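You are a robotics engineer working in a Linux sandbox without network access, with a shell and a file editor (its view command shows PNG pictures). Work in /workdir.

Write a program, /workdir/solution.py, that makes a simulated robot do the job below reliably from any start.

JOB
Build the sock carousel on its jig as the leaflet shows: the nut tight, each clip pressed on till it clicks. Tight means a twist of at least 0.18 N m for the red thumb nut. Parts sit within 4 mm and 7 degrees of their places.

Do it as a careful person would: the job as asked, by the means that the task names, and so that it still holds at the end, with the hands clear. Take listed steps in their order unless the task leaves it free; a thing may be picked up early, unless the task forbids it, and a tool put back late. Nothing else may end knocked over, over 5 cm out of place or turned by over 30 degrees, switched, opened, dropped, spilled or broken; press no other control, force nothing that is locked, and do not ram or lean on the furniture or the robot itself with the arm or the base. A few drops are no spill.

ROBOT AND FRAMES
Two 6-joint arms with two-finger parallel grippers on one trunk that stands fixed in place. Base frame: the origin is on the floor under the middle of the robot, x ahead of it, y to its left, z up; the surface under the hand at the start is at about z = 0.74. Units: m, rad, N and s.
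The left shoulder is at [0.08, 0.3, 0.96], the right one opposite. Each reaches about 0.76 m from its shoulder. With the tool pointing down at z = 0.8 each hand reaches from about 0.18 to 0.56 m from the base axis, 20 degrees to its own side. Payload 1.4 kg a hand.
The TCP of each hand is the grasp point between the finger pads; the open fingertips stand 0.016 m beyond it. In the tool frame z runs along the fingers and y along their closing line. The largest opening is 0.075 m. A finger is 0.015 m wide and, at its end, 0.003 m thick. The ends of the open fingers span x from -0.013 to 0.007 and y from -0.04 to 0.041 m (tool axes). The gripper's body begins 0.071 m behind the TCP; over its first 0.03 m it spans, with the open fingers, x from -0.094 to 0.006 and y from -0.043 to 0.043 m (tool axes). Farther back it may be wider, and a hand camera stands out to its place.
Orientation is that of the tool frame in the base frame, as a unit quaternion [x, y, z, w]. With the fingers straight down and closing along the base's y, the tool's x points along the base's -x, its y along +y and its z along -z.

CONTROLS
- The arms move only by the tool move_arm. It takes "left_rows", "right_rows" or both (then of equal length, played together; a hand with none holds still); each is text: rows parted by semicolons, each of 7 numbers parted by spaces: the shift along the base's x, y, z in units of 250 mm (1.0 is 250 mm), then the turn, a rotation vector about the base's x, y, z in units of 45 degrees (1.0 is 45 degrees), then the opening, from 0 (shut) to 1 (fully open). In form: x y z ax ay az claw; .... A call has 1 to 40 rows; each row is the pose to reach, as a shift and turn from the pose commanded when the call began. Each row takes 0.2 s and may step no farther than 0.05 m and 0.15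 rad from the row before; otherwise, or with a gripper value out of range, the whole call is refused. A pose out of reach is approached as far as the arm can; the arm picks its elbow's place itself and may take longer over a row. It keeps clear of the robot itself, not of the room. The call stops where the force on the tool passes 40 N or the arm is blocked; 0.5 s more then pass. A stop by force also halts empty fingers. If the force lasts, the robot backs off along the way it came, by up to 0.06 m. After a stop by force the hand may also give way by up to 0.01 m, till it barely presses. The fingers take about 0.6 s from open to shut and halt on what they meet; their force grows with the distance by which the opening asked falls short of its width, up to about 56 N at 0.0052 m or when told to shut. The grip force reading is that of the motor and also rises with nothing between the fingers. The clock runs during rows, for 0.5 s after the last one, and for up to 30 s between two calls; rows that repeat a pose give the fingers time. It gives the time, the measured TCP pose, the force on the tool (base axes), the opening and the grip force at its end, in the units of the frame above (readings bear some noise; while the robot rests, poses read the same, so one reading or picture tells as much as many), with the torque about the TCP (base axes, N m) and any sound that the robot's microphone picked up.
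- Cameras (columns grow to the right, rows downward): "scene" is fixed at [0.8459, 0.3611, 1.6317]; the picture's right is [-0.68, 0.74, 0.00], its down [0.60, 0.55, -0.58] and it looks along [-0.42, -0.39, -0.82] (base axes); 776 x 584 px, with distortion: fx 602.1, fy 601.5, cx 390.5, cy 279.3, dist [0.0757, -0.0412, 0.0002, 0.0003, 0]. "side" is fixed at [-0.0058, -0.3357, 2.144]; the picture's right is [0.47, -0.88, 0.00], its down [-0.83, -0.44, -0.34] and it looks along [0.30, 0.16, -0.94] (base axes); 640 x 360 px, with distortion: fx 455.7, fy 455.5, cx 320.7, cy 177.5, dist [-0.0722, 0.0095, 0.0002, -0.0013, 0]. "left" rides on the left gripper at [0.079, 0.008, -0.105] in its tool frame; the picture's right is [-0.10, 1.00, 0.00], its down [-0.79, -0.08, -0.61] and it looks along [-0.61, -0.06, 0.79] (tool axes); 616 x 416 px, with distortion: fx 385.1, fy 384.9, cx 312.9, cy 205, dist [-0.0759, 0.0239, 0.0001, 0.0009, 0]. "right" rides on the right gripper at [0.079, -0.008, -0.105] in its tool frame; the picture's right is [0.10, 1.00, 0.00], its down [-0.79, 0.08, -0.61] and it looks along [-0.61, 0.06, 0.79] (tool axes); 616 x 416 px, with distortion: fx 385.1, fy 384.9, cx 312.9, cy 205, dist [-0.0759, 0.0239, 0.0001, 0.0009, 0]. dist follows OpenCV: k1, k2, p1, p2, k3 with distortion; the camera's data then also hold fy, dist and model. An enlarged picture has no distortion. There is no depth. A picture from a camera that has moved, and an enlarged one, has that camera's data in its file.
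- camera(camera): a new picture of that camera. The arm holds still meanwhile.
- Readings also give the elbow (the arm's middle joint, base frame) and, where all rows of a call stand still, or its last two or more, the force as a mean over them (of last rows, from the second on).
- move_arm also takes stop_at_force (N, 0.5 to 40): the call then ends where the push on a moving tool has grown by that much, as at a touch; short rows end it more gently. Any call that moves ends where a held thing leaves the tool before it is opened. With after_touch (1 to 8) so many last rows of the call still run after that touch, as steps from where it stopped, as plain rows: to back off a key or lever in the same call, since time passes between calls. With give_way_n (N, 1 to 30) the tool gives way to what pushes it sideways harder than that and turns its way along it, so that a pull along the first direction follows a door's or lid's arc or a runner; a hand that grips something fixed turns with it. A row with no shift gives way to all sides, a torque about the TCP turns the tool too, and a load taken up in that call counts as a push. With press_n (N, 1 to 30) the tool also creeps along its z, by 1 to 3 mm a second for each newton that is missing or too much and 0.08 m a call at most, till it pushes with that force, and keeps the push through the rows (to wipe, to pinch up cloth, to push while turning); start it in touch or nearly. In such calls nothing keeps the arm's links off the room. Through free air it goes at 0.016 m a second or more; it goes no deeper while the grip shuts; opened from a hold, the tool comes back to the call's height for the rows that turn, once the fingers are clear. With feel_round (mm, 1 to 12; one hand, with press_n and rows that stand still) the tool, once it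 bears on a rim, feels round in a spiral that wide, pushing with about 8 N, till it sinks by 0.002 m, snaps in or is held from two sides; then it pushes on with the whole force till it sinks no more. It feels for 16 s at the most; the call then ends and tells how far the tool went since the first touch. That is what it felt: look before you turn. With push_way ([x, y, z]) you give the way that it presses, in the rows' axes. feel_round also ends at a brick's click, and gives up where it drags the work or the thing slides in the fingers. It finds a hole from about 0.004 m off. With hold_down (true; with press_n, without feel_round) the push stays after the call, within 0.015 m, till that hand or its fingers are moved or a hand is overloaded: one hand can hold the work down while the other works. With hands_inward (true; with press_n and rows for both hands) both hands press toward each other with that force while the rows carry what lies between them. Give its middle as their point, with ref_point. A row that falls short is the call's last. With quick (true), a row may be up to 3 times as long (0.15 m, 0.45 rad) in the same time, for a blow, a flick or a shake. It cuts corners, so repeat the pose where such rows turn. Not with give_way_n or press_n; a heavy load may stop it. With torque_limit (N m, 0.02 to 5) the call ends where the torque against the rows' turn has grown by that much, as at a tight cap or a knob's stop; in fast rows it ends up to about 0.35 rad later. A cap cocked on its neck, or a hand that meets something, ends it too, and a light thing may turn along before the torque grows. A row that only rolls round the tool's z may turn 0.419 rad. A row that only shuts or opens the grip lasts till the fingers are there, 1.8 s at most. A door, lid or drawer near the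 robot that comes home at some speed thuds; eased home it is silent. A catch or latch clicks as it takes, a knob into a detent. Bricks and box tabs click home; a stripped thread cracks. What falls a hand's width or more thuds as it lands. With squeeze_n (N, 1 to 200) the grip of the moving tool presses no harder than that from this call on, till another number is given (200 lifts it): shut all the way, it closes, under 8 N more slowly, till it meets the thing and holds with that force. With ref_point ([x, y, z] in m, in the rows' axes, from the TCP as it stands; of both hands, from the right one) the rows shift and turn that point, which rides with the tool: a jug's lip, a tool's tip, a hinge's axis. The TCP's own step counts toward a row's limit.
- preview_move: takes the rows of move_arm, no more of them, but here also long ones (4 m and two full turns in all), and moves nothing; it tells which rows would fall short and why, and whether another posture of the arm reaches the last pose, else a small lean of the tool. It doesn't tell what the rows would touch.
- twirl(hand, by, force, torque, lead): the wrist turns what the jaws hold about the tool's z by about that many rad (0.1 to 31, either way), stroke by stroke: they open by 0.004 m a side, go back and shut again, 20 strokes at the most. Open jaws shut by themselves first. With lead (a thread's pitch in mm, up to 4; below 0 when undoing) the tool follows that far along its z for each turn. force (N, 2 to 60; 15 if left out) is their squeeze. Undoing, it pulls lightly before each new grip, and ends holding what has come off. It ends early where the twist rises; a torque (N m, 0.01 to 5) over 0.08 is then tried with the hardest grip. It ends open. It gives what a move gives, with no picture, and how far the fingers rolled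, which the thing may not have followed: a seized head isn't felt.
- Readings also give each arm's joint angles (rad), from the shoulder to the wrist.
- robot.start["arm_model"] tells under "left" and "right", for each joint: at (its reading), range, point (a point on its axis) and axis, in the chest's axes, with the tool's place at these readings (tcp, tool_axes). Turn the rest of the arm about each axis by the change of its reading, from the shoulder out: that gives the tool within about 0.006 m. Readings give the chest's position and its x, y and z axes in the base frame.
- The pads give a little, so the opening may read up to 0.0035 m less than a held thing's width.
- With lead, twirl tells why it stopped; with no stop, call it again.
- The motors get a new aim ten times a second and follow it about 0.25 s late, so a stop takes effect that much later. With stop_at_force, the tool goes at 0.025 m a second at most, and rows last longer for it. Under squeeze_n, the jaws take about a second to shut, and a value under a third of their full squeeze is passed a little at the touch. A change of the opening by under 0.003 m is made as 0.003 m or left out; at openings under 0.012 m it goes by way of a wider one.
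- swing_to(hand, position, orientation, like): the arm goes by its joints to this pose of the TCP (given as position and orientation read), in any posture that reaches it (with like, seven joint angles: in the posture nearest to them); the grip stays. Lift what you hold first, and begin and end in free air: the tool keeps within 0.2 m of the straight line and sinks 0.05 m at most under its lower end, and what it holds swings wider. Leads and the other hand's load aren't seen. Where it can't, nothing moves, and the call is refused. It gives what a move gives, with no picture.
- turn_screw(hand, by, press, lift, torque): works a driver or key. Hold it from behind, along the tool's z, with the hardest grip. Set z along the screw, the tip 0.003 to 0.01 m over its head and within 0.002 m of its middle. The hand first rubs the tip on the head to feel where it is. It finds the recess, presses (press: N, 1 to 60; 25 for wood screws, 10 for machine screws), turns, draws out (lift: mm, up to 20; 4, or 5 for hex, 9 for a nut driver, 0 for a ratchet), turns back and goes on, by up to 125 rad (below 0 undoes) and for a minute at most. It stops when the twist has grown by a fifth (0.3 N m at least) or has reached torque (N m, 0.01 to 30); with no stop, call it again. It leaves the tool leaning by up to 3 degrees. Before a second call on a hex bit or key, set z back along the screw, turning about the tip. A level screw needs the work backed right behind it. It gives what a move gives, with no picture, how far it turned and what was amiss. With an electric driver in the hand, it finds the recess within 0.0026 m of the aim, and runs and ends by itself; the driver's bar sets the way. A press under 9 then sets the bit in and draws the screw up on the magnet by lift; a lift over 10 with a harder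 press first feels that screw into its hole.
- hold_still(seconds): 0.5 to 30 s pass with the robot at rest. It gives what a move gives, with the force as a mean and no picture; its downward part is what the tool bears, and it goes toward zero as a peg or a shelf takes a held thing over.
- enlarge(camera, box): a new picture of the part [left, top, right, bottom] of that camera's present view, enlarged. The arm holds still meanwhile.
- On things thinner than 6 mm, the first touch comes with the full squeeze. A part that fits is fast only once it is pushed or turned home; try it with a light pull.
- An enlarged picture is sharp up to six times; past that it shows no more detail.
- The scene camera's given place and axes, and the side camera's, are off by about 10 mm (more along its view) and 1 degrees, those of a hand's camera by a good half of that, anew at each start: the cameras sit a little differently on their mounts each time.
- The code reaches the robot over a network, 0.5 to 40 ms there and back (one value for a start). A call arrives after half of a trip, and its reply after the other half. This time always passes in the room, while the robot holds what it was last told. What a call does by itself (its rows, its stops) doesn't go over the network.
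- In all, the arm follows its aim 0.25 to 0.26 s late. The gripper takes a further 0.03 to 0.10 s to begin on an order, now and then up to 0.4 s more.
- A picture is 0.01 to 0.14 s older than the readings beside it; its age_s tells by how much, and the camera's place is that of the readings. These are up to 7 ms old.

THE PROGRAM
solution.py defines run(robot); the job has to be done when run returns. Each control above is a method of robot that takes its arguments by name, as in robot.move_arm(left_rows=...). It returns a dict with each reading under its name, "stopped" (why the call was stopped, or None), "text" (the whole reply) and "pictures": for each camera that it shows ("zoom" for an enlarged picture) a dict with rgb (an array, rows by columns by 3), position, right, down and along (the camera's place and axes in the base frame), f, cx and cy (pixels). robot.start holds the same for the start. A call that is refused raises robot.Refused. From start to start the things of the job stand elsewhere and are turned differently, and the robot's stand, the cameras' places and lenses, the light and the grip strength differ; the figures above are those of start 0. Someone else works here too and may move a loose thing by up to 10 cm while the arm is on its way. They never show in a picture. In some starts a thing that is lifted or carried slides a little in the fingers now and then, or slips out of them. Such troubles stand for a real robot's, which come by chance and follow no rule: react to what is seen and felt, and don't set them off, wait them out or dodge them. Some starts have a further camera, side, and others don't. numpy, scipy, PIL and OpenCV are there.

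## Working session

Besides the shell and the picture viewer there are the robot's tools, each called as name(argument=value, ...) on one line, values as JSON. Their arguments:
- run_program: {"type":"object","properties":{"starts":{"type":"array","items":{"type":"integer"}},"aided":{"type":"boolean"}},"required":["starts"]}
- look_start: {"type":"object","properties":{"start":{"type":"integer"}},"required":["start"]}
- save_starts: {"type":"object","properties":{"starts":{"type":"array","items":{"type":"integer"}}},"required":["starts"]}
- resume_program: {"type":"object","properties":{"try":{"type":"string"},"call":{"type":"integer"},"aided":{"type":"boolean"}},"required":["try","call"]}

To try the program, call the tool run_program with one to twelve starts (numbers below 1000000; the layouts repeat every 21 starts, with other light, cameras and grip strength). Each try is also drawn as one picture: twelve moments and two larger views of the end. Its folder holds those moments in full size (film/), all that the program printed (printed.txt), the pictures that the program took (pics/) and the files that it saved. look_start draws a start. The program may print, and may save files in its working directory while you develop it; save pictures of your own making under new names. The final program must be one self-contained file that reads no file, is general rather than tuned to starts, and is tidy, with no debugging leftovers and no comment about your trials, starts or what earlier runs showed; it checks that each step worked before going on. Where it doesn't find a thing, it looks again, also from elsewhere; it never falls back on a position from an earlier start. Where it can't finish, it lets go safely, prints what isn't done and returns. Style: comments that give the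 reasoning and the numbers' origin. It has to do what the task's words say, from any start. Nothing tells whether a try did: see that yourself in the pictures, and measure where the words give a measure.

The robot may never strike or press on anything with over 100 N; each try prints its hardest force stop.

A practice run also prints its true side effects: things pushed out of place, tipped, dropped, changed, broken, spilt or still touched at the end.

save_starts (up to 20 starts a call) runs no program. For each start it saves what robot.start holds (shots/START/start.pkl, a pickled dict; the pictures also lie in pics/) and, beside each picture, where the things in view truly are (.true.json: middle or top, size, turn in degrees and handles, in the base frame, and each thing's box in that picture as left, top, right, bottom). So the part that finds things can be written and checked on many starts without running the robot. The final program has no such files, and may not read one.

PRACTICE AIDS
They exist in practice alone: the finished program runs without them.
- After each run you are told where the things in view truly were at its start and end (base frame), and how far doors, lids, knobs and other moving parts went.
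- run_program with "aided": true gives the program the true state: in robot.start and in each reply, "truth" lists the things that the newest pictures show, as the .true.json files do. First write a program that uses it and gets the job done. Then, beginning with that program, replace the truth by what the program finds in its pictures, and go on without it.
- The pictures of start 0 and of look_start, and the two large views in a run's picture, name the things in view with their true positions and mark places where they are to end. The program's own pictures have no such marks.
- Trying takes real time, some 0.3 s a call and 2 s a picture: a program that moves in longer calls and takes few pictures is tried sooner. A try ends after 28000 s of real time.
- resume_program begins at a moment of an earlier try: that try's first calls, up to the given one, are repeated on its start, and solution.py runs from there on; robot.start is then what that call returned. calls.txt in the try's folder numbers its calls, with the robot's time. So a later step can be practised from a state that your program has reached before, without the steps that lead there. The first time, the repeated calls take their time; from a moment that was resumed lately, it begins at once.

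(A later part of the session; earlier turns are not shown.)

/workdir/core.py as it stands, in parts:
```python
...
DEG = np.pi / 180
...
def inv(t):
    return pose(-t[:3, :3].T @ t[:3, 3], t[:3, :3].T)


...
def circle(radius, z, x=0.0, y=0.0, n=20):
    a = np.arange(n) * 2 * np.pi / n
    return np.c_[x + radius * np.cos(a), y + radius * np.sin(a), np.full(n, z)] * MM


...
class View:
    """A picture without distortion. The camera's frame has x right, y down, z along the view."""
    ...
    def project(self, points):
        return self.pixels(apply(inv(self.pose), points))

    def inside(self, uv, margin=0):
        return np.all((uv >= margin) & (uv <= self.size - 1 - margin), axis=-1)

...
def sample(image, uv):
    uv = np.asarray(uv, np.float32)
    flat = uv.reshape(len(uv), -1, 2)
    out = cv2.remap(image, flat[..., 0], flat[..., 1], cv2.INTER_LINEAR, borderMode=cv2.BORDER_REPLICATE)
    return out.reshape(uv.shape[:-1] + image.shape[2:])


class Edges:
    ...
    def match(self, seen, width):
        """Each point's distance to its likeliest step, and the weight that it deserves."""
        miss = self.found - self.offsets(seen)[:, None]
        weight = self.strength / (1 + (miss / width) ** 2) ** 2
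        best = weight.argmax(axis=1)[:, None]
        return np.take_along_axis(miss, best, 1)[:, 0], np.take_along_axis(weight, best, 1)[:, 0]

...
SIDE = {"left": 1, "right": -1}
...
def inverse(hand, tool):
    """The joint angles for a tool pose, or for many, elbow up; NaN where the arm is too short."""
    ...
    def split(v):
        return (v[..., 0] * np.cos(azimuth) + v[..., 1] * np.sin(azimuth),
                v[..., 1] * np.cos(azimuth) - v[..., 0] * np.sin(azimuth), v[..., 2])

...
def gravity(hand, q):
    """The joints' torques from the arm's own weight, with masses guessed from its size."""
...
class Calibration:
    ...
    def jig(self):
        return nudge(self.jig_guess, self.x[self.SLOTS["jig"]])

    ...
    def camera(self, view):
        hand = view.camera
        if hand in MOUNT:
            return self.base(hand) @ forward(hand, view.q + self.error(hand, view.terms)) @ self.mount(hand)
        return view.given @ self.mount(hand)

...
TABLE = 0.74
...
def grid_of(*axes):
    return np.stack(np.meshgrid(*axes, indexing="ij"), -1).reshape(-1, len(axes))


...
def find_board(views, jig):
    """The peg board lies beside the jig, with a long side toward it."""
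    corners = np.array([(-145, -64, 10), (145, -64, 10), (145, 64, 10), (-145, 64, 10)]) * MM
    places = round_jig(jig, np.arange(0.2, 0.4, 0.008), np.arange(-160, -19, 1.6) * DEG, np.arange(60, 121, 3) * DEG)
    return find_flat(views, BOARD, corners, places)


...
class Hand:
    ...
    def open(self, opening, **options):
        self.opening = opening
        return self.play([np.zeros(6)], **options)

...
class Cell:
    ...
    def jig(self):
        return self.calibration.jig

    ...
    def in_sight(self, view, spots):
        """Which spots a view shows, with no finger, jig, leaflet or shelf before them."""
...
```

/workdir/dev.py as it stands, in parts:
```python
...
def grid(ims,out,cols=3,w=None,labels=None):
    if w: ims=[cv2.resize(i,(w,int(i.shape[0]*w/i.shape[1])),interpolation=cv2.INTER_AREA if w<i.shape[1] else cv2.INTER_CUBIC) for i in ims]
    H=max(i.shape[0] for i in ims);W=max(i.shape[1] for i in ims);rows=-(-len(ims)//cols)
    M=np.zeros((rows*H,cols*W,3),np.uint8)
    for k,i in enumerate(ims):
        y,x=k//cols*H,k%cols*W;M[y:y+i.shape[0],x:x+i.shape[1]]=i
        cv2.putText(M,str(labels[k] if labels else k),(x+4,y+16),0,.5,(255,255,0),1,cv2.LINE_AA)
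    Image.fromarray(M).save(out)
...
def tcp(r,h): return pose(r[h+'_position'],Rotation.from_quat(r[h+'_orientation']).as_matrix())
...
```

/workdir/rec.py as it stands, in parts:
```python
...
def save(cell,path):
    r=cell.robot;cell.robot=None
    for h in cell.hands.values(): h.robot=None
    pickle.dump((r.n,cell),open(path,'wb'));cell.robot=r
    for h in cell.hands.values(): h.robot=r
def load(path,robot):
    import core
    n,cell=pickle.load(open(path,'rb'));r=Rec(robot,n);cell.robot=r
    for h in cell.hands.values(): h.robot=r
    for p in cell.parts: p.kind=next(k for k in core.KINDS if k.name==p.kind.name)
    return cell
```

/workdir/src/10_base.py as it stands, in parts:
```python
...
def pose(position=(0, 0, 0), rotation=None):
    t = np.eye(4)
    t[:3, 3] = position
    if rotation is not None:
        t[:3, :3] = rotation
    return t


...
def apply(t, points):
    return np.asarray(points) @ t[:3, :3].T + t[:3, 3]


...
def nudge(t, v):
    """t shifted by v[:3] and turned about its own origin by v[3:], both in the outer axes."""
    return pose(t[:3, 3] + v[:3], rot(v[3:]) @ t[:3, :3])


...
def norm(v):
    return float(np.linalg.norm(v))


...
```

run_program(starts=[0,1,2,3,13,18])

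```text
start 0: the program crashed; ended at 97 s after 66 calls; force stops 0; side effects: none; picture: runs/006_start0/film.png
truly, at the start (base frame, m): carousel arm middle [0.434, 0.199, 0.75], turned 5.0 degrees; carousel arm middle [0.537, 0.332, 0.75], turned -11.0 degrees; carousel arm middle [0.607, 0.035, 0.75], turned -87.0 degrees; carousel arm middle [0.379, 0.094, 0.75], turned -87.0 degrees; carousel arm middle [0.385, 0.268, 0.75], turned -34.0 degrees; clamp disc middle [0.618, 0.261, 0.746], turned 115.0 degrees; red thumb nut middle [0.516, 0.119, 0.748], turned 167.0 degrees; yellow sock clip middle [0.361, -0.33, 0.758], turned 73.0 degrees; yellow sock clip middle [0.316, -0.515, 0.746], turned -21.0 degrees; yellow sock clip middle [0.406, -0.431, 0.758], turned 133.0 degrees; yellow sock clip middle [0.272, -0.455, 0.746], turned 54.0 degrees; yellow sock clip middle [0.526, -0.336, 0.758], turned -19.0 degrees; blue sock clip middle [0.477, -0.512, 0.748], turned -100.0 degrees; blue sock clip middle [0.453, -0.486, 0.748], turned 69.0 degrees; blue sock clip middle [0.354, -0.279, 0.748], turned 44.0 degrees; blue sock clip middle [0.611, -0.252, 0.748], turned -55.0 degrees
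truly, at the end (base frame, m): carousel arm middle [0.434, 0.199, 0.75], turned 5.0 degrees; carousel arm middle [0.537, 0.332, 0.75], turned -11.0 degrees; carousel arm middle [0.607, 0.035, 0.75], turned -87.0 degrees; carousel arm middle [0.379, 0.094, 0.75], turned -87.0 degrees; carousel arm middle [0.385, 0.268, 0.75], turned -34.0 degrees; clamp disc middle [0.618, 0.261, 0.746], turned 115.0 degrees; red thumb nut middle [0.516, 0.119, 0.748], turned 167.0 degrees; yellow sock clip middle [0.361, -0.33, 0.758], turned 73.0 degrees; yellow sock clip middle [0.316, -0.515, 0.746], turned -21.0 degrees; yellow sock clip middle [0.406, -0.431, 0.758], turned 133.0 degrees; yellow sock clip middle [0.272, -0.455, 0.746], turned 54.0 degrees; yellow sock clip middle [0.526, -0.336, 0.758], turned -19.0 degrees; blue sock clip middle [0.477, -0.512, 0.748], turned -100.0 degrees; blue sock clip middle [0.453, -0.486, 0.748], turned 69.0 degrees; blue sock clip middle [0.354, -0.279, 0.748], turned 44.0 degrees; blue sock clip middle [0.611, -0.252, 0.748], turned -55.0 degrees
cal 40 80 6 16 [ 0.465 -0.1  ] [0.36 0.27]
Traceback (most recent call last):
  File "solution.py", line 27, in run
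    c.travel(h,v.q,.03);w=h.look();todo[np.flatnonzero(mine)[v.shown]]=False;VS.append(('sur',rec.slim(w),0))
    ~~~~~~~~^^^^^^^^^^^
  File "/workdir/core.py", line 1030, in travel
    hand.sweep(way)
    ~~~~~~~~~~^^^^^
  File "/workdir/core.py", line 918, in sweep
    if self.play(steps)["stopped"]:
       ~~~~~~~~~^^^^^^^
  File "/workdir/core.py", line 874, in play
    return self.note(self.robot.move_arm(**{self.name + "_rows": rows}, **options))
                     ~~~~~~~~~~~~~~~~~~~^^^^^^^^^^^^^^^^^^^^^^^^^^^^^^^^^^^^^^^^^^
  File "/workdir/rec.py", line 9, in g
    out=f(**kw);s.n+=1
Refused: row 1 steps farther than a row can; nothing moved

start 1: the program ran to its end; ended at 94 s after 63 calls; force stops 0; side effects: none; picture: runs/006_start1/film.png
truly, at the start (base frame, m): carousel arm middle [0.299, 0.226, 0.75], turned -39.0 degrees; carousel arm middle [0.486, 0.536, 0.75], turned 127.0 degrees; carousel arm middle [0.037, 0.61, 0.75], turned 163.0 degrees; carousel arm middle [0.275, 0.702, 0.75], turned -2.0 degrees; carousel arm middle [0.241, 0.398, 0.75], turned 52.0 degrees; clamp disc middle [0.325, 0.492, 0.746], turned 9.0 degrees; red thumb nut middle [0.174, 0.63, 0.748], turned -80.0 degrees; yellow sock clip middle [0.32, 0.157, 0.746], turned 45.0 degrees; yellow sock clip middle [0.444, 0.119, 0.746], turned 129.0 degrees; yellow sock clip middle [0.648, 0.155, 0.758], turned 91.0 degrees; yellow sock clip middle [0.673, 0.003, 0.746], turned 64.0 degrees; yellow sock clip middle [0.649, -0.022, 0.746], turned 89.0 degrees; blue sock clip middle [0.754, 0.178, 0.748], turned -78.0 degrees; blue sock clip middle [0.577, -0.083, 0.748], turned -170.0 degrees; blue sock clip middle [0.549, 0.139, 0.76], turned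 -60.0 degrees; blue sock clip middle [0.631, 0.372, 0.748], turned -133.0 degrees
truly, at the end (base frame, m): carousel arm middle [0.299, 0.226, 0.75], turned -39.0 degrees; carousel arm middle [0.486, 0.536, 0.75], turned 127.0 degrees; carousel arm middle [0.037, 0.61, 0.75], turned 163.0 degrees; carousel arm middle [0.275, 0.702, 0.75], turned -2.0 degrees; carousel arm middle [0.241, 0.398, 0.75], turned 52.0 degrees; clamp disc middle [0.325, 0.492, 0.746], turned 9.0 degrees; red thumb nut middle [0.174, 0.63, 0.748], turned -80.0 degrees; yellow sock clip middle [0.32, 0.157, 0.746], turned 45.0 degrees; yellow sock clip middle [0.444, 0.119, 0.746], turned 129.0 degrees; yellow sock clip middle [0.648, 0.155, 0.758], turned 91.0 degrees; yellow sock clip middle [0.673, 0.003, 0.746], turned 64.0 degrees; yellow sock clip middle [0.649, -0.022, 0.746], turned 89.0 degrees; blue sock clip middle [0.754, 0.178, 0.748], turned -78.0 degrees; blue sock clip middle [0.577, -0.083, 0.748], turned -170.0 degrees; blue sock clip middle [0.549, 0.139, 0.76], turned -60.0 degrees; blue sock clip middle [0.631, 0.372, 0.748], turned -133.0 degrees
cal 41 84 6 16 [0.4   0.328] [0.48 0.37]
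survey 63 131 27 0.09

start 2: the program ran to its end; ended at 128 s after 76 calls; force stops 0; side effects: none; picture: runs/006_start2/film.png
truly, at the start (base frame, m): carousel arm middle [0.364, 0.24, 0.75], turned 120.0 degrees; carousel arm middle [0.477, 0.269, 0.75], turned 130.0 degrees; carousel arm middle [0.332, 0.343, 0.75], turned -161.0 degrees; carousel arm middle [0.223, 0.476, 0.75], turned 22.0 degrees; carousel arm middle [0.417, 0.485, 0.75], turned 81.0 degrees; clamp disc middle [0.335, 0.455, 0.746], turned -21.0 degrees; red thumb nut middle [0.636, 0.311, 0.748], turned 156.0 degrees; yellow sock clip middle [0.434, -0.331, 0.747], turned -133.0 degrees; yellow sock clip middle [0.178, -0.096, 0.746], turned 103.0 degrees; yellow sock clip middle [0.504, -0.066, 0.746], turned 2.0 degrees; yellow sock clip middle [0.478, -0.247, 0.758], turned -16.0 degrees; yellow sock clip middle [0.327, -0.152, 0.746], turned 2.0 degrees; blue sock clip middle [0.382, -0.259, 0.76], turned -76.0 degrees; blue sock clip middle [0.316, -0.355, 0.748], turned -64.0 degrees; blue sock clip middle [0.178, -0.334, 0.748], turned 47.0 degrees; blue sock clip middle [0.526, -0.149, 0.748], turned -86.0 degrees
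truly, at the end (base frame, m): carousel arm middle [0.364, 0.24, 0.75], turned 120.0 degrees; carousel arm middle [0.477, 0.269, 0.75], turned 130.0 degrees; carousel arm middle [0.332, 0.343, 0.75], turned -161.0 degrees; carousel arm middle [0.223, 0.476, 0.75], turned 22.0 degrees; carousel arm middle [0.417, 0.485, 0.75], turned 81.0 degrees; clamp disc middle [0.335, 0.455, 0.746], turned -21.0 degrees; red thumb nut middle [0.636, 0.311, 0.748], turned 156.0 degrees; yellow sock clip middle [0.434, -0.331, 0.747], turned -133.0 degrees; yellow sock clip middle [0.178, -0.096, 0.746], turned 103.0 degrees; yellow sock clip middle [0.504, -0.066, 0.746], turned 2.0 degrees; yellow sock clip middle [0.478, -0.247, 0.758], turned -16.0 degrees; yellow sock clip middle [0.327, -0.152, 0.746], turned 2.0 degrees; blue sock clip middle [0.382, -0.259, 0.76], turned -76.0 degrees; blue sock clip middle [0.316, -0.355, 0.748], turned -64.0 degrees; blue sock clip middle [0.178, -0.334, 0.748], turned 47.0 degrees; blue sock clip middle [0.526, -0.149, 0.748], turned -86.0 degrees
cal 43 96 7 17 [0.363 0.05 ] [0.35 0.21]
survey 76 175 32 0.04

start 3: the program ran to its end; ended at 114 s after 71 calls; force stops 0; side effects: none; picture: runs/006_start3/film.png
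truly, at the start (base frame, m): carousel arm middle [0.353, 0.239, 0.75], turned 179.0 degrees; carousel arm middle [0.322, 0.042, 0.75], turned -89.0 degrees; carousel arm middle [0.63, 0.099, 0.75], turned 32.0 degrees; carousel arm middle [0.431, 0.444, 0.75], turned 88.0 degrees; carousel arm middle [0.531, 0.481, 0.75], turned 40.0 degrees; clamp disc middle [0.48, 0.24, 0.746], turned -125.0 degrees; red thumb nut middle [0.677, 0.27, 0.748], turned -111.0 degrees; yellow sock clip middle [0.498, -0.13, 0.746], turned 21.0 degrees; yellow sock clip middle [0.331, -0.056, 0.746], turned 109.0 degrees; yellow sock clip middle [0.375, -0.332, 0.747], turned -1.0 degrees; yellow sock clip middle [0.426, -0.104, 0.746], turned 148.0 degrees; yellow sock clip middle [0.604, -0.195, 0.746], turned -87.0 degrees; blue sock clip middle [0.272, -0.07, 0.748], turned -94.0 degrees; blue sock clip middle [0.393, -0.237, 0.76], turned 52.0 degrees; blue sock clip middle [0.314, -0.217, 0.76], turned 144.0 degrees; blue sock clip middle [0.62, -0.07, 0.748], turned 178.0 degrees
truly, at the end (base frame, m): carousel arm middle [0.353, 0.239, 0.75], turned 179.0 degrees; carousel arm middle [0.322, 0.042, 0.75], turned -89.0 degrees; carousel arm middle [0.63, 0.099, 0.75], turned 32.0 degrees; carousel arm middle [0.431, 0.444, 0.75], turned 88.0 degrees; carousel arm middle [0.531, 0.481, 0.75], turned 40.0 degrees; clamp disc middle [0.48, 0.24, 0.746], turned -125.0 degrees; red thumb nut middle [0.677, 0.27, 0.748], turned -111.0 degrees; yellow sock clip middle [0.498, -0.13, 0.746], turned 21.0 degrees; yellow sock clip middle [0.331, -0.056, 0.746], turned 109.0 degrees; yellow sock clip middle [0.375, -0.332, 0.747], turned -1.0 degrees; yellow sock clip middle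 [0.426, -0.104, 0.746], turned 148.0 degrees; yellow sock clip middle [0.604, -0.195, 0.746], turned -87.0 degrees; blue sock clip middle [0.272, -0.07, 0.748], turned -94.0 degrees; blue sock clip middle [0.393, -0.237, 0.76], turned 52.0 degrees; blue sock clip middle [0.314, -0.217, 0.76], turned 144.0 degrees; blue sock clip middle [0.62, -0.07, 0.748], turned 178.0 degrees
cal 41 92 6 16 [0.463 0.052] [0.51 0.45]
survey 71 159 30 0.04

start 13: the program ran to its end; ended at 143 s after 79 calls; force stops 0; side effects: none; picture: runs/006_start13/film.png
truly, at the start (base frame, m): carousel arm middle [0.492, 0.067, 0.75], turned -137.0 degrees; carousel arm middle [0.447, 0.204, 0.75], turned 99.0 degrees; carousel arm middle [0.29, 0.238, 0.75], turned 22.0 degrees; carousel arm middle [0.196, 0.091, 0.75], turned 57.0 degrees; carousel arm middle [0.321, 0.324, 0.75], turned -2.0 degrees; clamp disc middle [0.29, 0.088, 0.746], turned 97.0 degrees; red thumb nut middle [0.361, 0.066, 0.748], turned 135.0 degrees; yellow sock clip middle [0.318, -0.403, 0.758], turned -132.0 degrees; yellow sock clip middle [0.497, -0.333, 0.754], turned 5.0 degrees; yellow sock clip middle [0.404, -0.445, 0.758], turned -145.0 degrees; yellow sock clip middle [0.235, -0.394, 0.758], turned 62.0 degrees; yellow sock clip middle [0.198, -0.52, 0.746], turned 108.0 degrees; blue sock clip middle [0.26, -0.469, 0.755], turned -91.0 degrees; blue sock clip middle [0.31, -0.329, 0.76], turned 3.0 degrees; blue sock clip middle [0.448, -0.305, 0.748], turned 104.0 degrees; blue sock clip middle [0.384, -0.381, 0.76], turned -82.0 degrees
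truly, at the end (base frame, m): carousel arm middle [0.492, 0.067, 0.75], turned -137.0 degrees; carousel arm middle [0.447, 0.204, 0.75], turned 99.0 degrees; carousel arm middle [0.29, 0.238, 0.75], turned 22.0 degrees; carousel arm middle [0.196, 0.091, 0.75], turned 57.0 degrees; carousel arm middle [0.321, 0.324, 0.75], turned -2.0 degrees; clamp disc middle [0.29, 0.088, 0.746], turned 97.0 degrees; red thumb nut middle [0.361, 0.066, 0.748], turned 135.0 degrees; yellow sock clip middle [0.318, -0.403, 0.758], turned -132.0 degrees; yellow sock clip middle [0.497, -0.333, 0.754], turned 5.0 degrees; yellow sock clip middle [0.404, -0.445, 0.758], turned -145.0 degrees; yellow sock clip middle [0.235, -0.394, 0.758], turned 62.0 degrees; yellow sock clip middle [0.198, -0.52, 0.746], turned 108.0 degrees; blue sock clip middle [0.26, -0.469, 0.755], turned -91.0 degrees; blue sock clip middle [0.31, -0.329, 0.76], turned 3.0 degrees; blue sock clip middle [0.448, -0.305, 0.748], turned 104.0 degrees; blue sock clip middle [0.384, -0.381, 0.76], turned -82.0 degrees
cal 44 109 7 16 [ 0.364 -0.101] [0.55 0.48]
survey 79 191 32 0.03

start 18: the program ran to its end; ended at 141 s after 79 calls; force stops 0; side effects: none; picture: runs/006_start18/film.png
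truly, at the start (base frame, m): carousel arm middle [0.514, 0.142, 0.75], turned 42.0 degrees; carousel arm middle [0.538, -0.144, 0.75], turned -93.0 degrees; carousel arm middle [0.293, 0.174, 0.75], turned -115.0 degrees; carousel arm middle [0.227, 0.423, 0.75], turned -3.0 degrees; carousel arm middle [0.472, 0.26, 0.75], turned -169.0 degrees; clamp disc middle [0.232, 0.059, 0.746], turned 35.0 degrees; red thumb nut middle [0.187, 0.261, 0.748], turned -128.0 degrees; yellow sock clip middle [0.492, -0.275, 0.746], turned 35.0 degrees; yellow sock clip middle [0.199, -0.31, 0.746], turned 33.0 degrees; yellow sock clip middle [0.234, -0.292, 0.746], turned 133.0 degrees; yellow sock clip middle [0.175, -0.397, 0.746], turned 97.0 degrees; yellow sock clip middle [0.272, -0.421, 0.758], turned 50.0 degrees; blue sock clip middle [0.347, -0.368, 0.76], turned -139.0 degrees; blue sock clip middle [0.18, -0.132, 0.748], turned 160.0 degrees; blue sock clip middle [0.358, -0.269, 0.748], turned -62.0 degrees; blue sock clip middle [0.441, -0.45, 0.76], turned -173.0 degrees
truly, at the end (base frame, m): carousel arm middle [0.514, 0.142, 0.75], turned 42.0 degrees; carousel arm middle [0.538, -0.144, 0.75], turned -93.0 degrees; carousel arm middle [0.293, 0.174, 0.75], turned -115.0 degrees; carousel arm middle [0.227, 0.423, 0.75], turned -3.0 degrees; carousel arm middle [0.472, 0.26, 0.75], turned -169.0 degrees; clamp disc middle [0.232, 0.059, 0.746], turned 35.0 degrees; red thumb nut middle [0.187, 0.261, 0.748], turned -128.0 degrees; yellow sock clip middle [0.492, -0.275, 0.746], turned 35.0 degrees; yellow sock clip middle [0.199, -0.31, 0.746], turned 33.0 degrees; yellow sock clip middle [0.234, -0.292, 0.746], turned 133.0 degrees; yellow sock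 clip middle [0.175, -0.397, 0.746], turned 97.0 degrees; yellow sock clip middle [0.272, -0.421, 0.758], turned 50.0 degrees; blue sock clip middle [0.347, -0.368, 0.76], turned -139.0 degrees; blue sock clip middle [0.18, -0.132, 0.748], turned 160.0 degrees; blue sock clip middle [0.358, -0.269, 0.748], turned -62.0 degrees; blue sock clip middle [0.441, -0.45, 0.76], turned -173.0 degrees
cal 43 106 6 16 [ 0.363 -0.1  ] [0.48 0.48]
survey 79 192 32 0.01
```

```bash
cd /workdir; ls -l --time-style=full-iso runs/006_*/log.pkl | awk '{print $5,$7,$9}'; cat > t.py <<'E'
from dev import *
import glob
VS,log=pickle.load(open('runs/006_start0/log.pkl','rb'))
for n,name,kw,r in log[-3:]:
    if name=='move_arm':
        k=[k for k in kw if 'rows' in k][0];print(n,len(kw[k].split(';')),kw[k].split(';')[-1],r['text'][:900].replace('\n',' | '))
# texts that carry remarks
import re,collections
C=collections.Counter()
for f in glob.glob('runs/006_*/log.pkl'):
    for n,name,kw,r in pickle.load(open(f,'rb'))[1]:
        for line in r['text'].split('\n'):
            if not re.match(r'(time|left_|right_|chest)',line): C[re.sub(r'[-\d.]+','#',line)[:200]]+=1
print(C)
E
python3 t.py
```

```text
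21388649 18:26:09.157811703 runs/006_start0/log.pkl
21382348 18:26:02.661811429 runs/006_start1/log.pkl
25265267 18:26:33.841812744 runs/006_start13/log.pkl
25264675 18:26:33.309812722 runs/006_start18/log.pkl
25255664 18:26:14.497811928 runs/006_start2/log.pkl
23706794 18:26:01.045811361 runs/006_start3/log.pkl
64 19  0.055097 0.311791 -0.171323 -1.529162 0.370696 2.774663 0.000000 time: 95.8 | left_position: [0.2519, 0.4318, 1.0517] | left_orientation: [-0.29, 0.942, 0.048, 0.163] | left_wrist_force: [0.7, -0.5, 0.3] | left_torque: [0.01, -0.01, -0.02] | left_grip_width: 0.0 | left_gripper_force: 39.7 | left_joint angles: [-0.606, -0.253, 0.0, 1.752, 1.302, 1.564, -0.005] | left_elbow: [0.0221, 0.2742, 1.216] | right_position: [0.187, -0.359, 0.9433] | right_orientation: [0.577, 0.797, 0.135, 0.117] | right_wrist_force: [-1.6, 0.1, 1.8] | right_torque: [0.05, 0.01, -0.01] | right_grip_width: 0.0 | right_gripper_force: 40.9 | right_joint angles: [-0.939, -0.564, 0.0, 2.414, 1.147, 1.241, 0.339] | right_elbow: [-0.0121, -0.2018, 1.1828] | right joints allow a turn about the tool's z of: [1.396, -0.175] | chest position: [-0.0001, 0.0, 0.9599] | chest axes: [[1.0, 0.0, 0.0], [0.0, 1.0, 0.0], [0.0, 0.0, 1.0]]
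65 19  0.411981 -0.069782 0.051262 -1.107025 0.090338 3.002293 0.000000 time: 96.9 | left_position: [0.2519, 0.4317, 1.0517] | left_orientation: [-0.29, 0.942, 0.048, 0.163] | left_wrist_force: [0.6, -1.0, -0.1] | left_torque: [0.03, 0.0, -0.02] | left_grip_width: 0.0 | left_gripper_force: 39.8 | left_joint angles: [-0.606, -0.253, 0.0, 1.752, 1.302, 1.564, -0.005] | left_elbow: [0.0221, 0.2742, 1.216] | right_position: [0.1895, -0.3606, 0.9411] | right_orientation: [0.488, 0.857, 0.112, 0.127] | right_wrist_force: [1.6, -0.2, 3.2] | right_torque: [0.3, 0.83, -0.07] | right_grip_width: 0.0 | right_gripper_force: 40.6 | right_joint angles: [-0.85, -0.55, 0.0, 2.398, 1.121, 1.276, 0.211] | right_elbow: [-0.018, -0.2109, 1.1848] | right hand out of reach, approached as far as the arm can: row 3 (row 3: the arm would meet the robot's body; short by 0.001 m and 0.087 rad) | right joints allow a turn about the tool's z of: [1.745, 0.0] | chest position: [-0.0001, 0.0, 0.9599] | chest axes: [[1.0, 0.0, 0
Counter({'taken': 192, "left joints allow a turn about the tool's z of: [#, #]": 129, "right joints allow a turn about the tool's z of: [#, #]": 112, "right hand out of reach, approached as far as the arm can: row # (row #: the arm would meet the robot's body; short by # m and # rad)": 1})
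```

```bash
cd /workdir; cat > t.py <<'E'
from dev import *
import glob
for f in sorted(glob.glob('runs/006_*/log.pkl'))[1:5]:
  s=int(f.split('start')[1].split('/')[0]);st=pickle.load(open(f'shots/{s}/start.pkl','rb'));log=pickle.load(open(f,'rb'))[1]
  for h in SIDE:
    cmd=tcp(st,h);D=[]
    for n,name,kw,r in log:
        if h+'_rows' not in kw: continue
        rows=np.array([[float(x) for x in row.split()] for row in kw[h+'_rows'].split(';')])[:,:6]*np.r_[[.25]*3,[np.pi/4]*3]
        prev=inverse(h,nudge(cmd,rows[-3] if len(rows)>2 else 0*rows[0]));cmd=nudge(cmd,rows[-1]);qc=inverse(h,cmd);q=inverse(h,tcp(r,h))
        D.append((q-qc,np.tanh((qc-prev)/.004),gravity(h,q),cmd))
    lag=np.array([d[0] for d in D]);sg=np.array([d[1] for d in D]);g=np.array([d[2] for d in D])
    out=[]
    for j in range(6):
        A=np.c_[np.ones(len(lag)),sg[:,j],g[:,j]];c=np.linalg.lstsq(A,lag[:,j],rcond=None)[0];out.append(f'{c[0]/DEG:.2f} {c[1]/DEG:.2f} {c[2]/DEG if j not in(0,5) else 0:.2f} ~{(lag[:,j]-A@c).std()/DEG:.2f}')
    print(s,h[0],len(D),' | '.join(out))
E
python3 t.py
```

```text
1 l 19 -0.03 -0.18 0.00 ~0.16 | -0.01 -0.26 -0.00 ~0.21 | -1.04 -0.30 0.23 ~0.19 | -0.02 -0.15 -0.03 ~0.21 | 0.01 -0.26 0.17 ~0.17 | 0.01 -0.26 0.00 ~0.19
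1 r 15 -0.01 -0.11 0.00 ~0.13 | -0.03 -0.18 -0.01 ~0.23 | -5.59 -0.07 1.01 ~0.41 | 1.59 -0.56 -2.29 ~0.45 | -0.04 -0.09 1.82 ~0.22 | -0.00 -0.23 0.00 ~0.19
13 l 22 -0.06 -0.15 0.00 ~0.16 | 0.19 -0.16 -0.04 ~0.31 | -0.49 -0.32 0.15 ~0.63 | -0.14 -0.20 -0.09 ~0.44 | -0.01 -0.25 -0.13 ~0.12 | -0.10 -0.28 0.00 ~0.24
13 r 23 0.03 -0.10 0.00 ~0.15 | -0.07 -0.31 0.01 ~0.20 | 1.05 -0.25 -0.21 ~0.24 | -0.04 -0.14 0.23 ~0.17 | 0.02 -0.18 0.23 ~0.12 | -0.09 -0.26 0.00 ~0.20
18 l 25 -0.00 -0.10 0.00 ~0.21 | 0.06 -0.26 -0.01 ~0.26 | 1.98 -0.30 -0.35 ~0.46 | -0.17 -0.22 0.14 ~0.33 | 0.01 -0.20 0.16 ~0.18 | -0.02 -0.22 0.00 ~0.23
18 r 20 -0.03 -0.22 0.00 ~0.21 | -0.20 -0.33 0.04 ~0.30 | 0.99 -0.07 -0.21 ~0.54 | -0.07 -0.22 0.01 ~0.42 | 0.00 -0.13 0.77 ~0.19 | -0.06 -0.20 0.00 ~0.31
2 l 22 -0.07 -0.02 0.00 ~0.22 | -0.10 -0.36 0.00 ~0.28 | -0.50 -0.39 0.12 ~0.37 | -0.08 -0.26 0.09 ~0.25 | -0.09 -0.24 0.15 ~0.12 | -0.03 -0.12 0.00 ~0.32
2 r 20 -0.04 -0.00 0.00 ~0.24 | -0.11 -0.32 0.02 ~0.35 | 0.22 0.08 -0.08 ~0.51 | 0.15 0.00 -0.01 ~0.37 | -0.02 -0.22 0.03 ~0.18 | -0.04 -0.26 0.00 ~0.29
```

```bash
cd /workdir; cat > t.py <<'E'
from dev import *
import glob
ims=[]
for s in(13,18,1):
    VS,log=pickle.load(open(f'runs/006_start{s}/log.pkl','rb'));ims+=[v.rgb for t,v,_ in VS if t=='sur'][-9:-1] if s!=1 else [v.rgb for t,v,_ in VS if t=='sur'][-4:]
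grid(ims,'v/a.png',5,400)
E
python3 t.py
```

```text
(no output)
```

View /workdir/v/a.png

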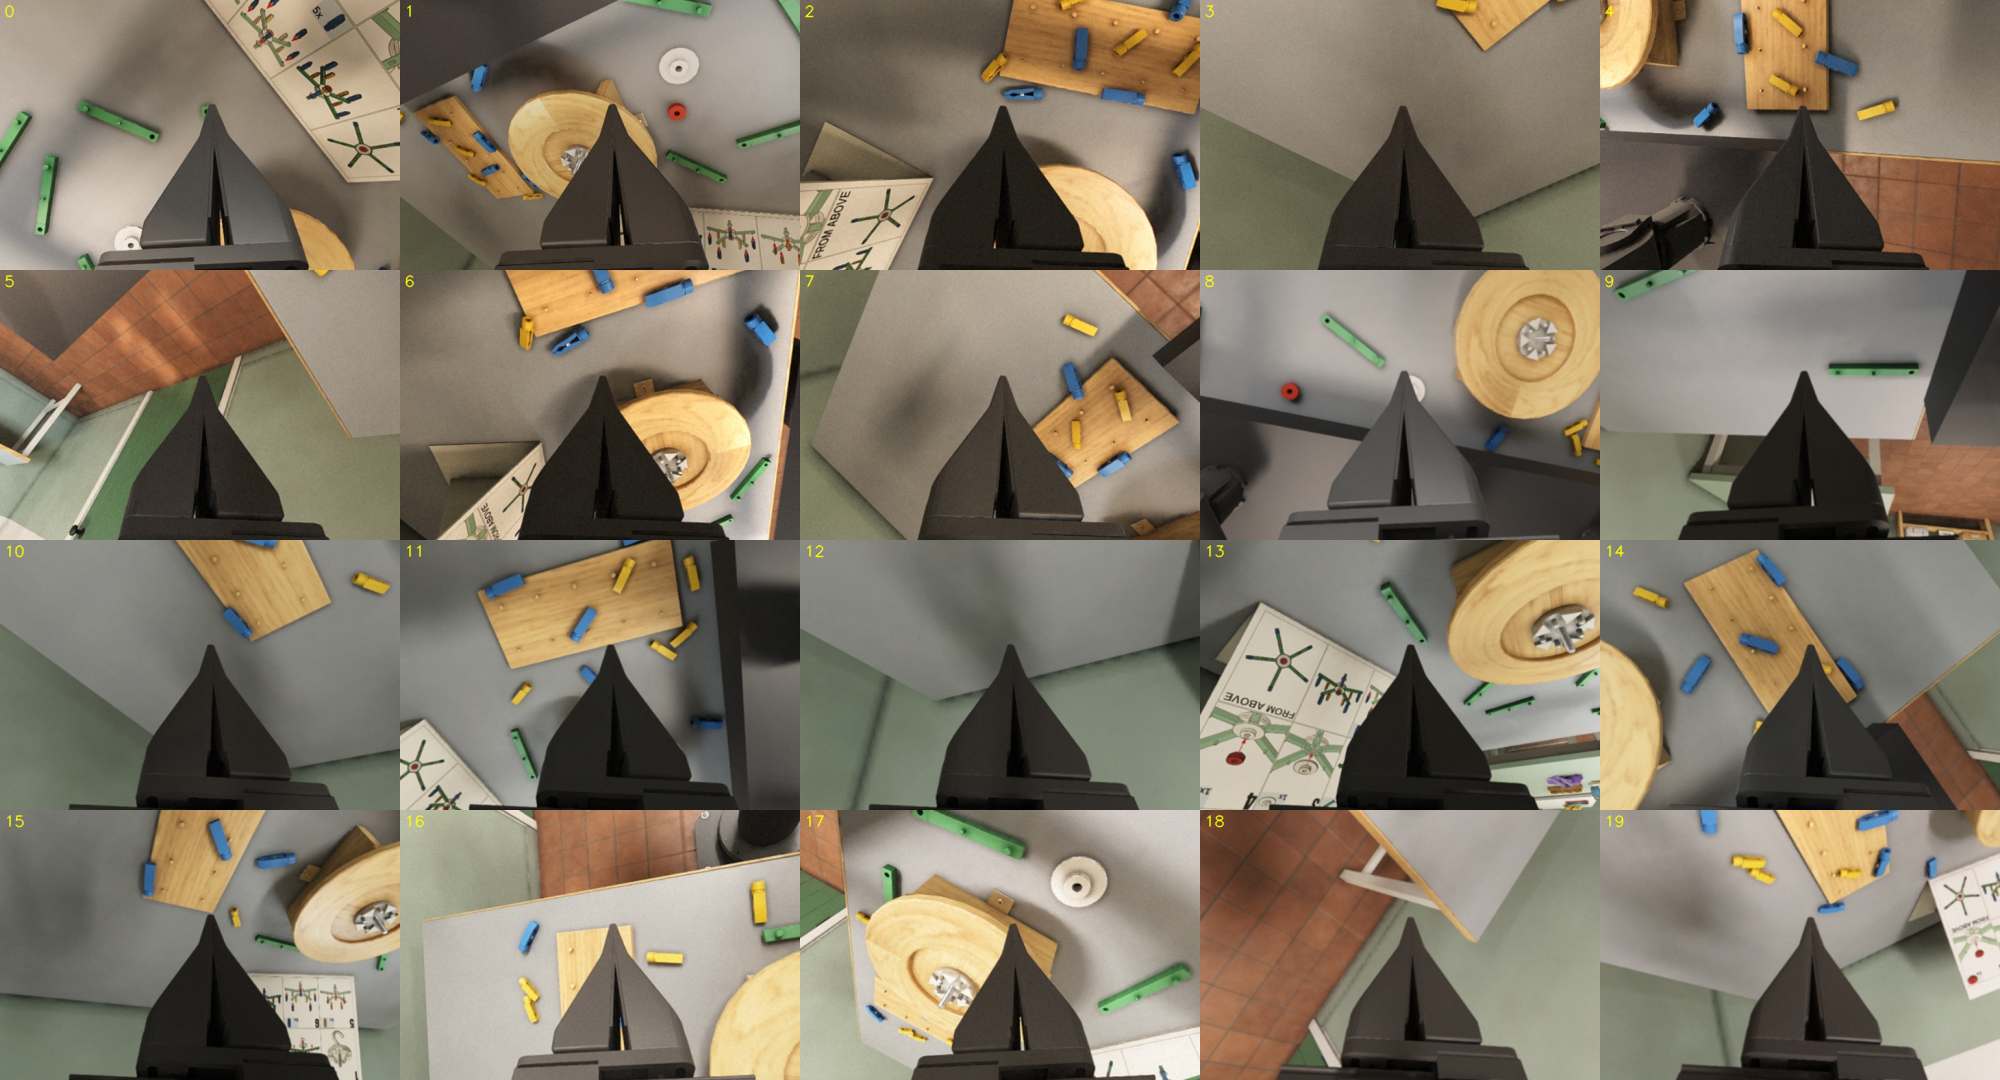

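```bash
cd /workdir; cat > t.py <<'E'
from dev import *
L=pickle.load(open('layout.pkl','rb'));T=pickle.load(open('alltruth.pkl','rb'));ims=[];R={}
for s in range(20):
    if s==13: continue
    J,_,B=L[s];F=pose((J[0],J[1],TABLE),B[:3,:3]);v=View(pickle.load(open(f'shots/{s}/start.pkl','rb'))['pictures']['side'],'side')
    g=grid_of(np.arange(.7,-.5,-.005),np.arange(1,-1,-.005),[0]).reshape(240,400,3);uv=v.project(apply(F,g));im=sample(v.rgb,uv)*v.inside(uv)[...,None]
    for x in(-.25,.5): im[int((.7-x)/.005),::4]=(255,0,255)
    for y in(-.7,.7): im[::4,int((1-y)/.005)]=(255,0,255)
    ims.append(im.astype(np.uint8))
    for t in T[s]: R.setdefault(t['name'][:3],[]).append(apply(inv(F),t['centre'])[:2])
for k,v in R.items(): print(k,np.min(v,0),np.max(v,0))
grid(ims,'v/a.png',5)
E
python3 t.py
```

```text
car [-0.188 -0.121] [0.228 0.525]
cla [-0.15   0.068] [0.22  0.403]
red [-0.18  0.16] [0.283 0.486]
yel [-0.219 -0.429] [0.196 0.078]
blu [-0.222 -0.432] [ 0.191 -0.008]
```

View /workdir/v/a.png

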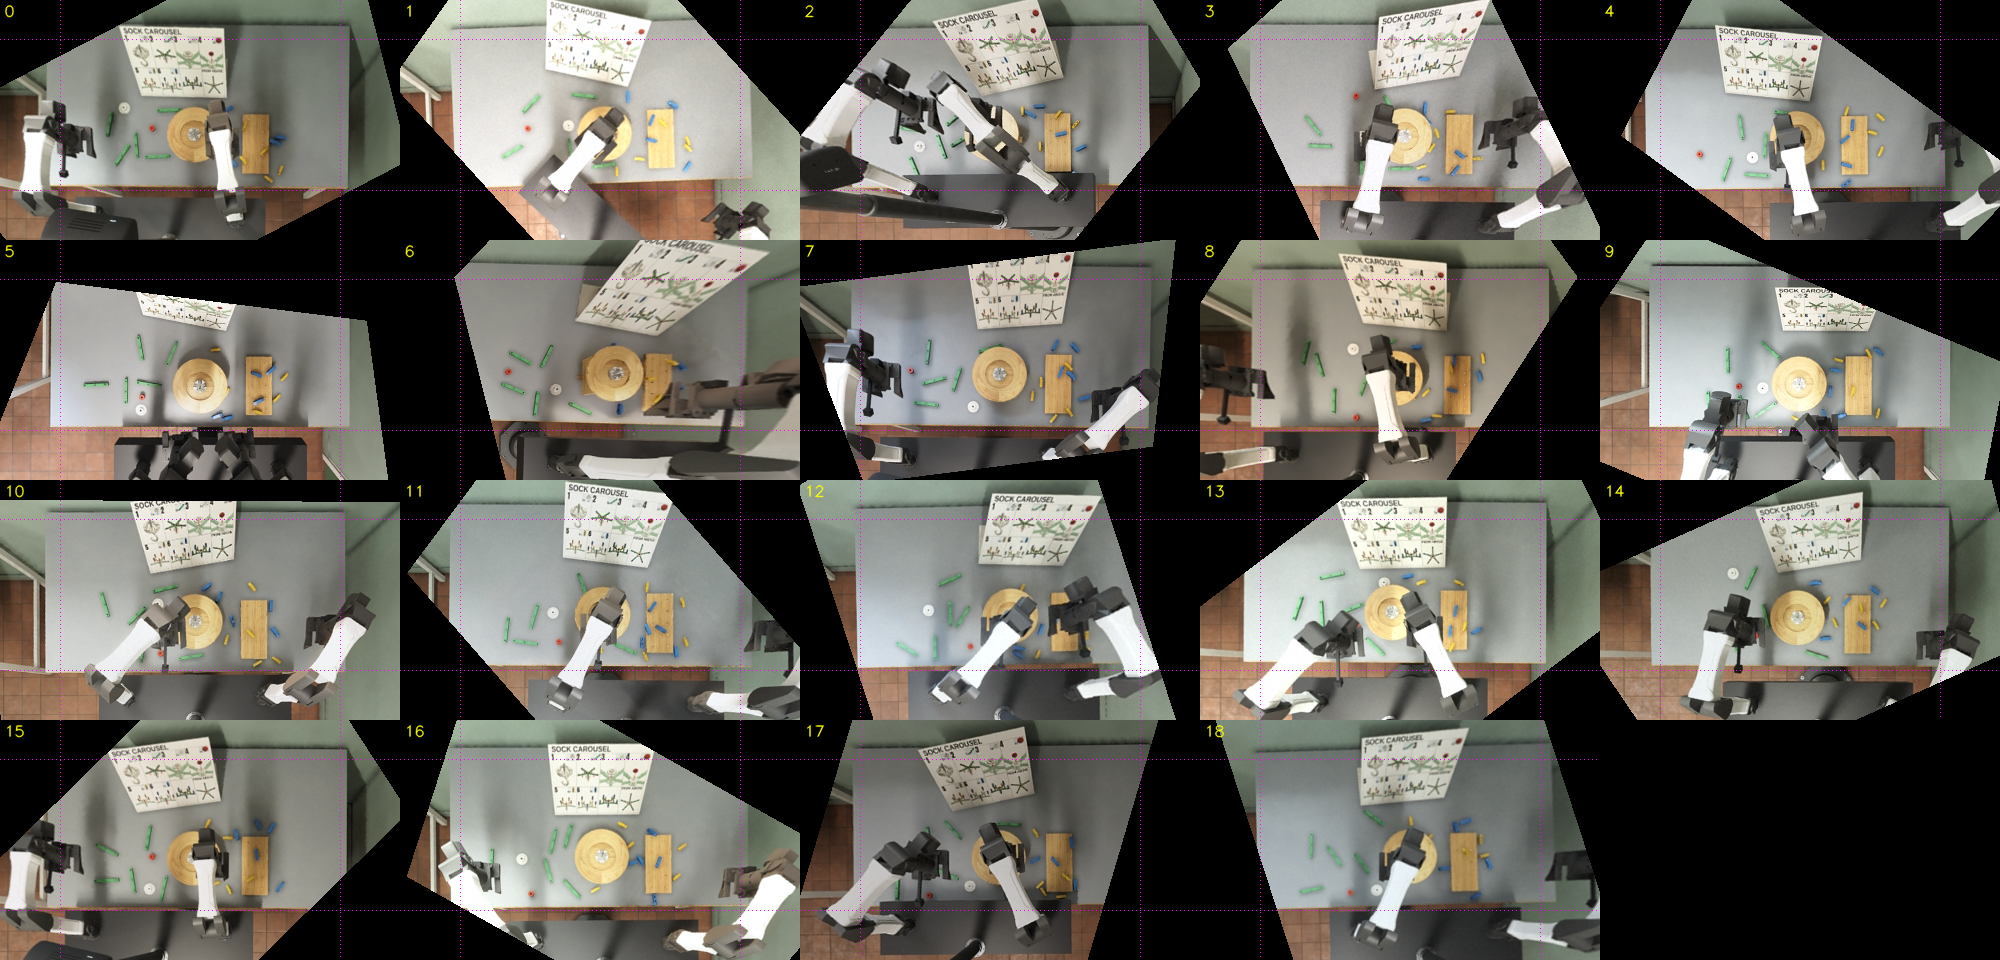

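```bash
cd /workdir; cat >> dev.py <<'E'
def full(v):
    r,g,b=np.log(cv2.GaussianBlur(v.rgb.astype(np.float32),(0,0),0.8)+12).transpose(2,0,1)
    v.tones=np.dstack([(r+g+b)/3,1.2*(r-g),0.9*(r+g)/2-0.9*b]);return v
E
cat > t.py <<'E'
from dev import *
T=pickle.load(open('alltruth.pkl','rb'));S={}
for s in(1,2,3,13,18):
    VS,log=pickle.load(open(f'runs/006_start{s}/log.pkl','rb'));c=pickle.load(open(f'runs/006_start{s}/state.pkl','rb'))[1]
    B,sb=find_board([full(v) for t,v,_ in VS if t!='cal'],c.jig[:3,3]);print(s,sb,B[:2,3])
    for tag,v,_ in VS:
        if v.camera not in SIDE: continue
        full(v);v.pose=c.calibration.camera(v)
        def add(k,P):
            P=np.array(P);P=P[c.in_sight(v,P+[0,0,.003])&(np.linalg.norm(P-v.pose[:3,3],axis=1)<.55)]
            if len(P): S.setdefault(k,[]).append(sample(v.tones,v.project(P)[:,None])[:,0])
        for t in T[s]:
            a=np.array([np.cos(t['yaw']*DEG),np.sin(t['yaw']*DEG),0]);k=t['name'][:3];p=np.array(t['centre'])
            if k in('yel','blu','car'): add(k,[p+a*d for d in(-.008,0,.008)])
            else: add(k,[p+np.array([np.cos(b),np.sin(b),0])*(.009 if k=='red' else .021)+[0,0,.004 if k=='red' else -.002] for b in range(6)])
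        add('rim',apply(c.jig,circle(100,0)));add('board',apply(B,grid_of([-.09,-.03,.03,.09],[-.05,0,.05],[.012])))
        add('table',apply(c.jig,circle(400,-80)))
for k,v in S.items():
    v=np.vstack(v);print(k,len(v));print(np.percentile(v,[2,10,50,90,98],axis=0).T.round(2))
im=np.full((600,900,3),255,np.uint8)
for k,col in dict(table=(150,150,150),rim=(150,90,30),board=(200,120,60),cla=(0,0,0),yel=(230,200,0),blu=(0,0,255),car=(0,160,0),red=(255,0,0)).items():
    for l,r,y in np.vstack(S[k]):
        cv2.circle(im,(int(200+r*130),int(300-y*200)),1,col,-1)
        cv2.circle(im,(int(480+(l-3)*150),int(300-y*200)),1,col,-1)
Image.fromarray(im).save('v/a.png')
E
OMP_NUM_THREADS=1 python3 t.py
```

```text
1 0.7011159250889472 [0.592 0.107]
2 0.8981626680561662 [ 0.343 -0.242]
3 0.9119289702925073 [ 0.445 -0.24 ]
13 0.8431121973318844 [ 0.345 -0.393]
18 0.778431790546855 [ 0.343 -0.392]
car 310
[[ 4.12  4.42  4.84  5.08  5.25]
 [-0.74 -0.63 -0.51 -0.36 -0.17]
 [ 0.09  0.12  0.19  0.27  0.31]]
cla 133
[[ 5.22  5.31  5.44  5.56  5.59]
 [-0.06 -0.    0.05  0.07  0.09]
 [-0.01  0.01  0.07  0.09  0.16]]
blu 248
[[ 4.14  4.38  4.75  5.02  5.2 ]
 [-0.74 -0.68 -0.58 -0.43 -0.26]
 [-0.66 -0.58 -0.5  -0.41 -0.23]]
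rim 1178
[[4.94 5.07 5.26 5.39 5.46]
 [0.   0.07 0.17 0.26 0.32]
 [0.12 0.24 0.38 0.5  0.57]]
board 211
[[ 4.26  4.73  5.02  5.22  5.35]
 [-0.48  0.14  0.27  0.37  0.42]
 [-0.48  0.33  0.5   0.62  0.82]]
yel 283
[[ 4.37  4.59  4.87  5.14  5.33]
 [-0.01  0.09  0.24  0.34  0.41]
 [ 0.15  0.69  1.08  1.21  1.33]]
red 95
[[3.81 4.31 4.57 4.86 5.18]
 [0.34 0.77 1.11 1.21 1.27]
 [0.19 0.45 0.67 0.76 0.89]]
table 107
[[ 4.56  4.68  5.05  5.27  5.38]
 [-0.07 -0.03  0.03  0.26  0.41]
 [-0.03 -0.01  0.05  0.29  0.45]]
```

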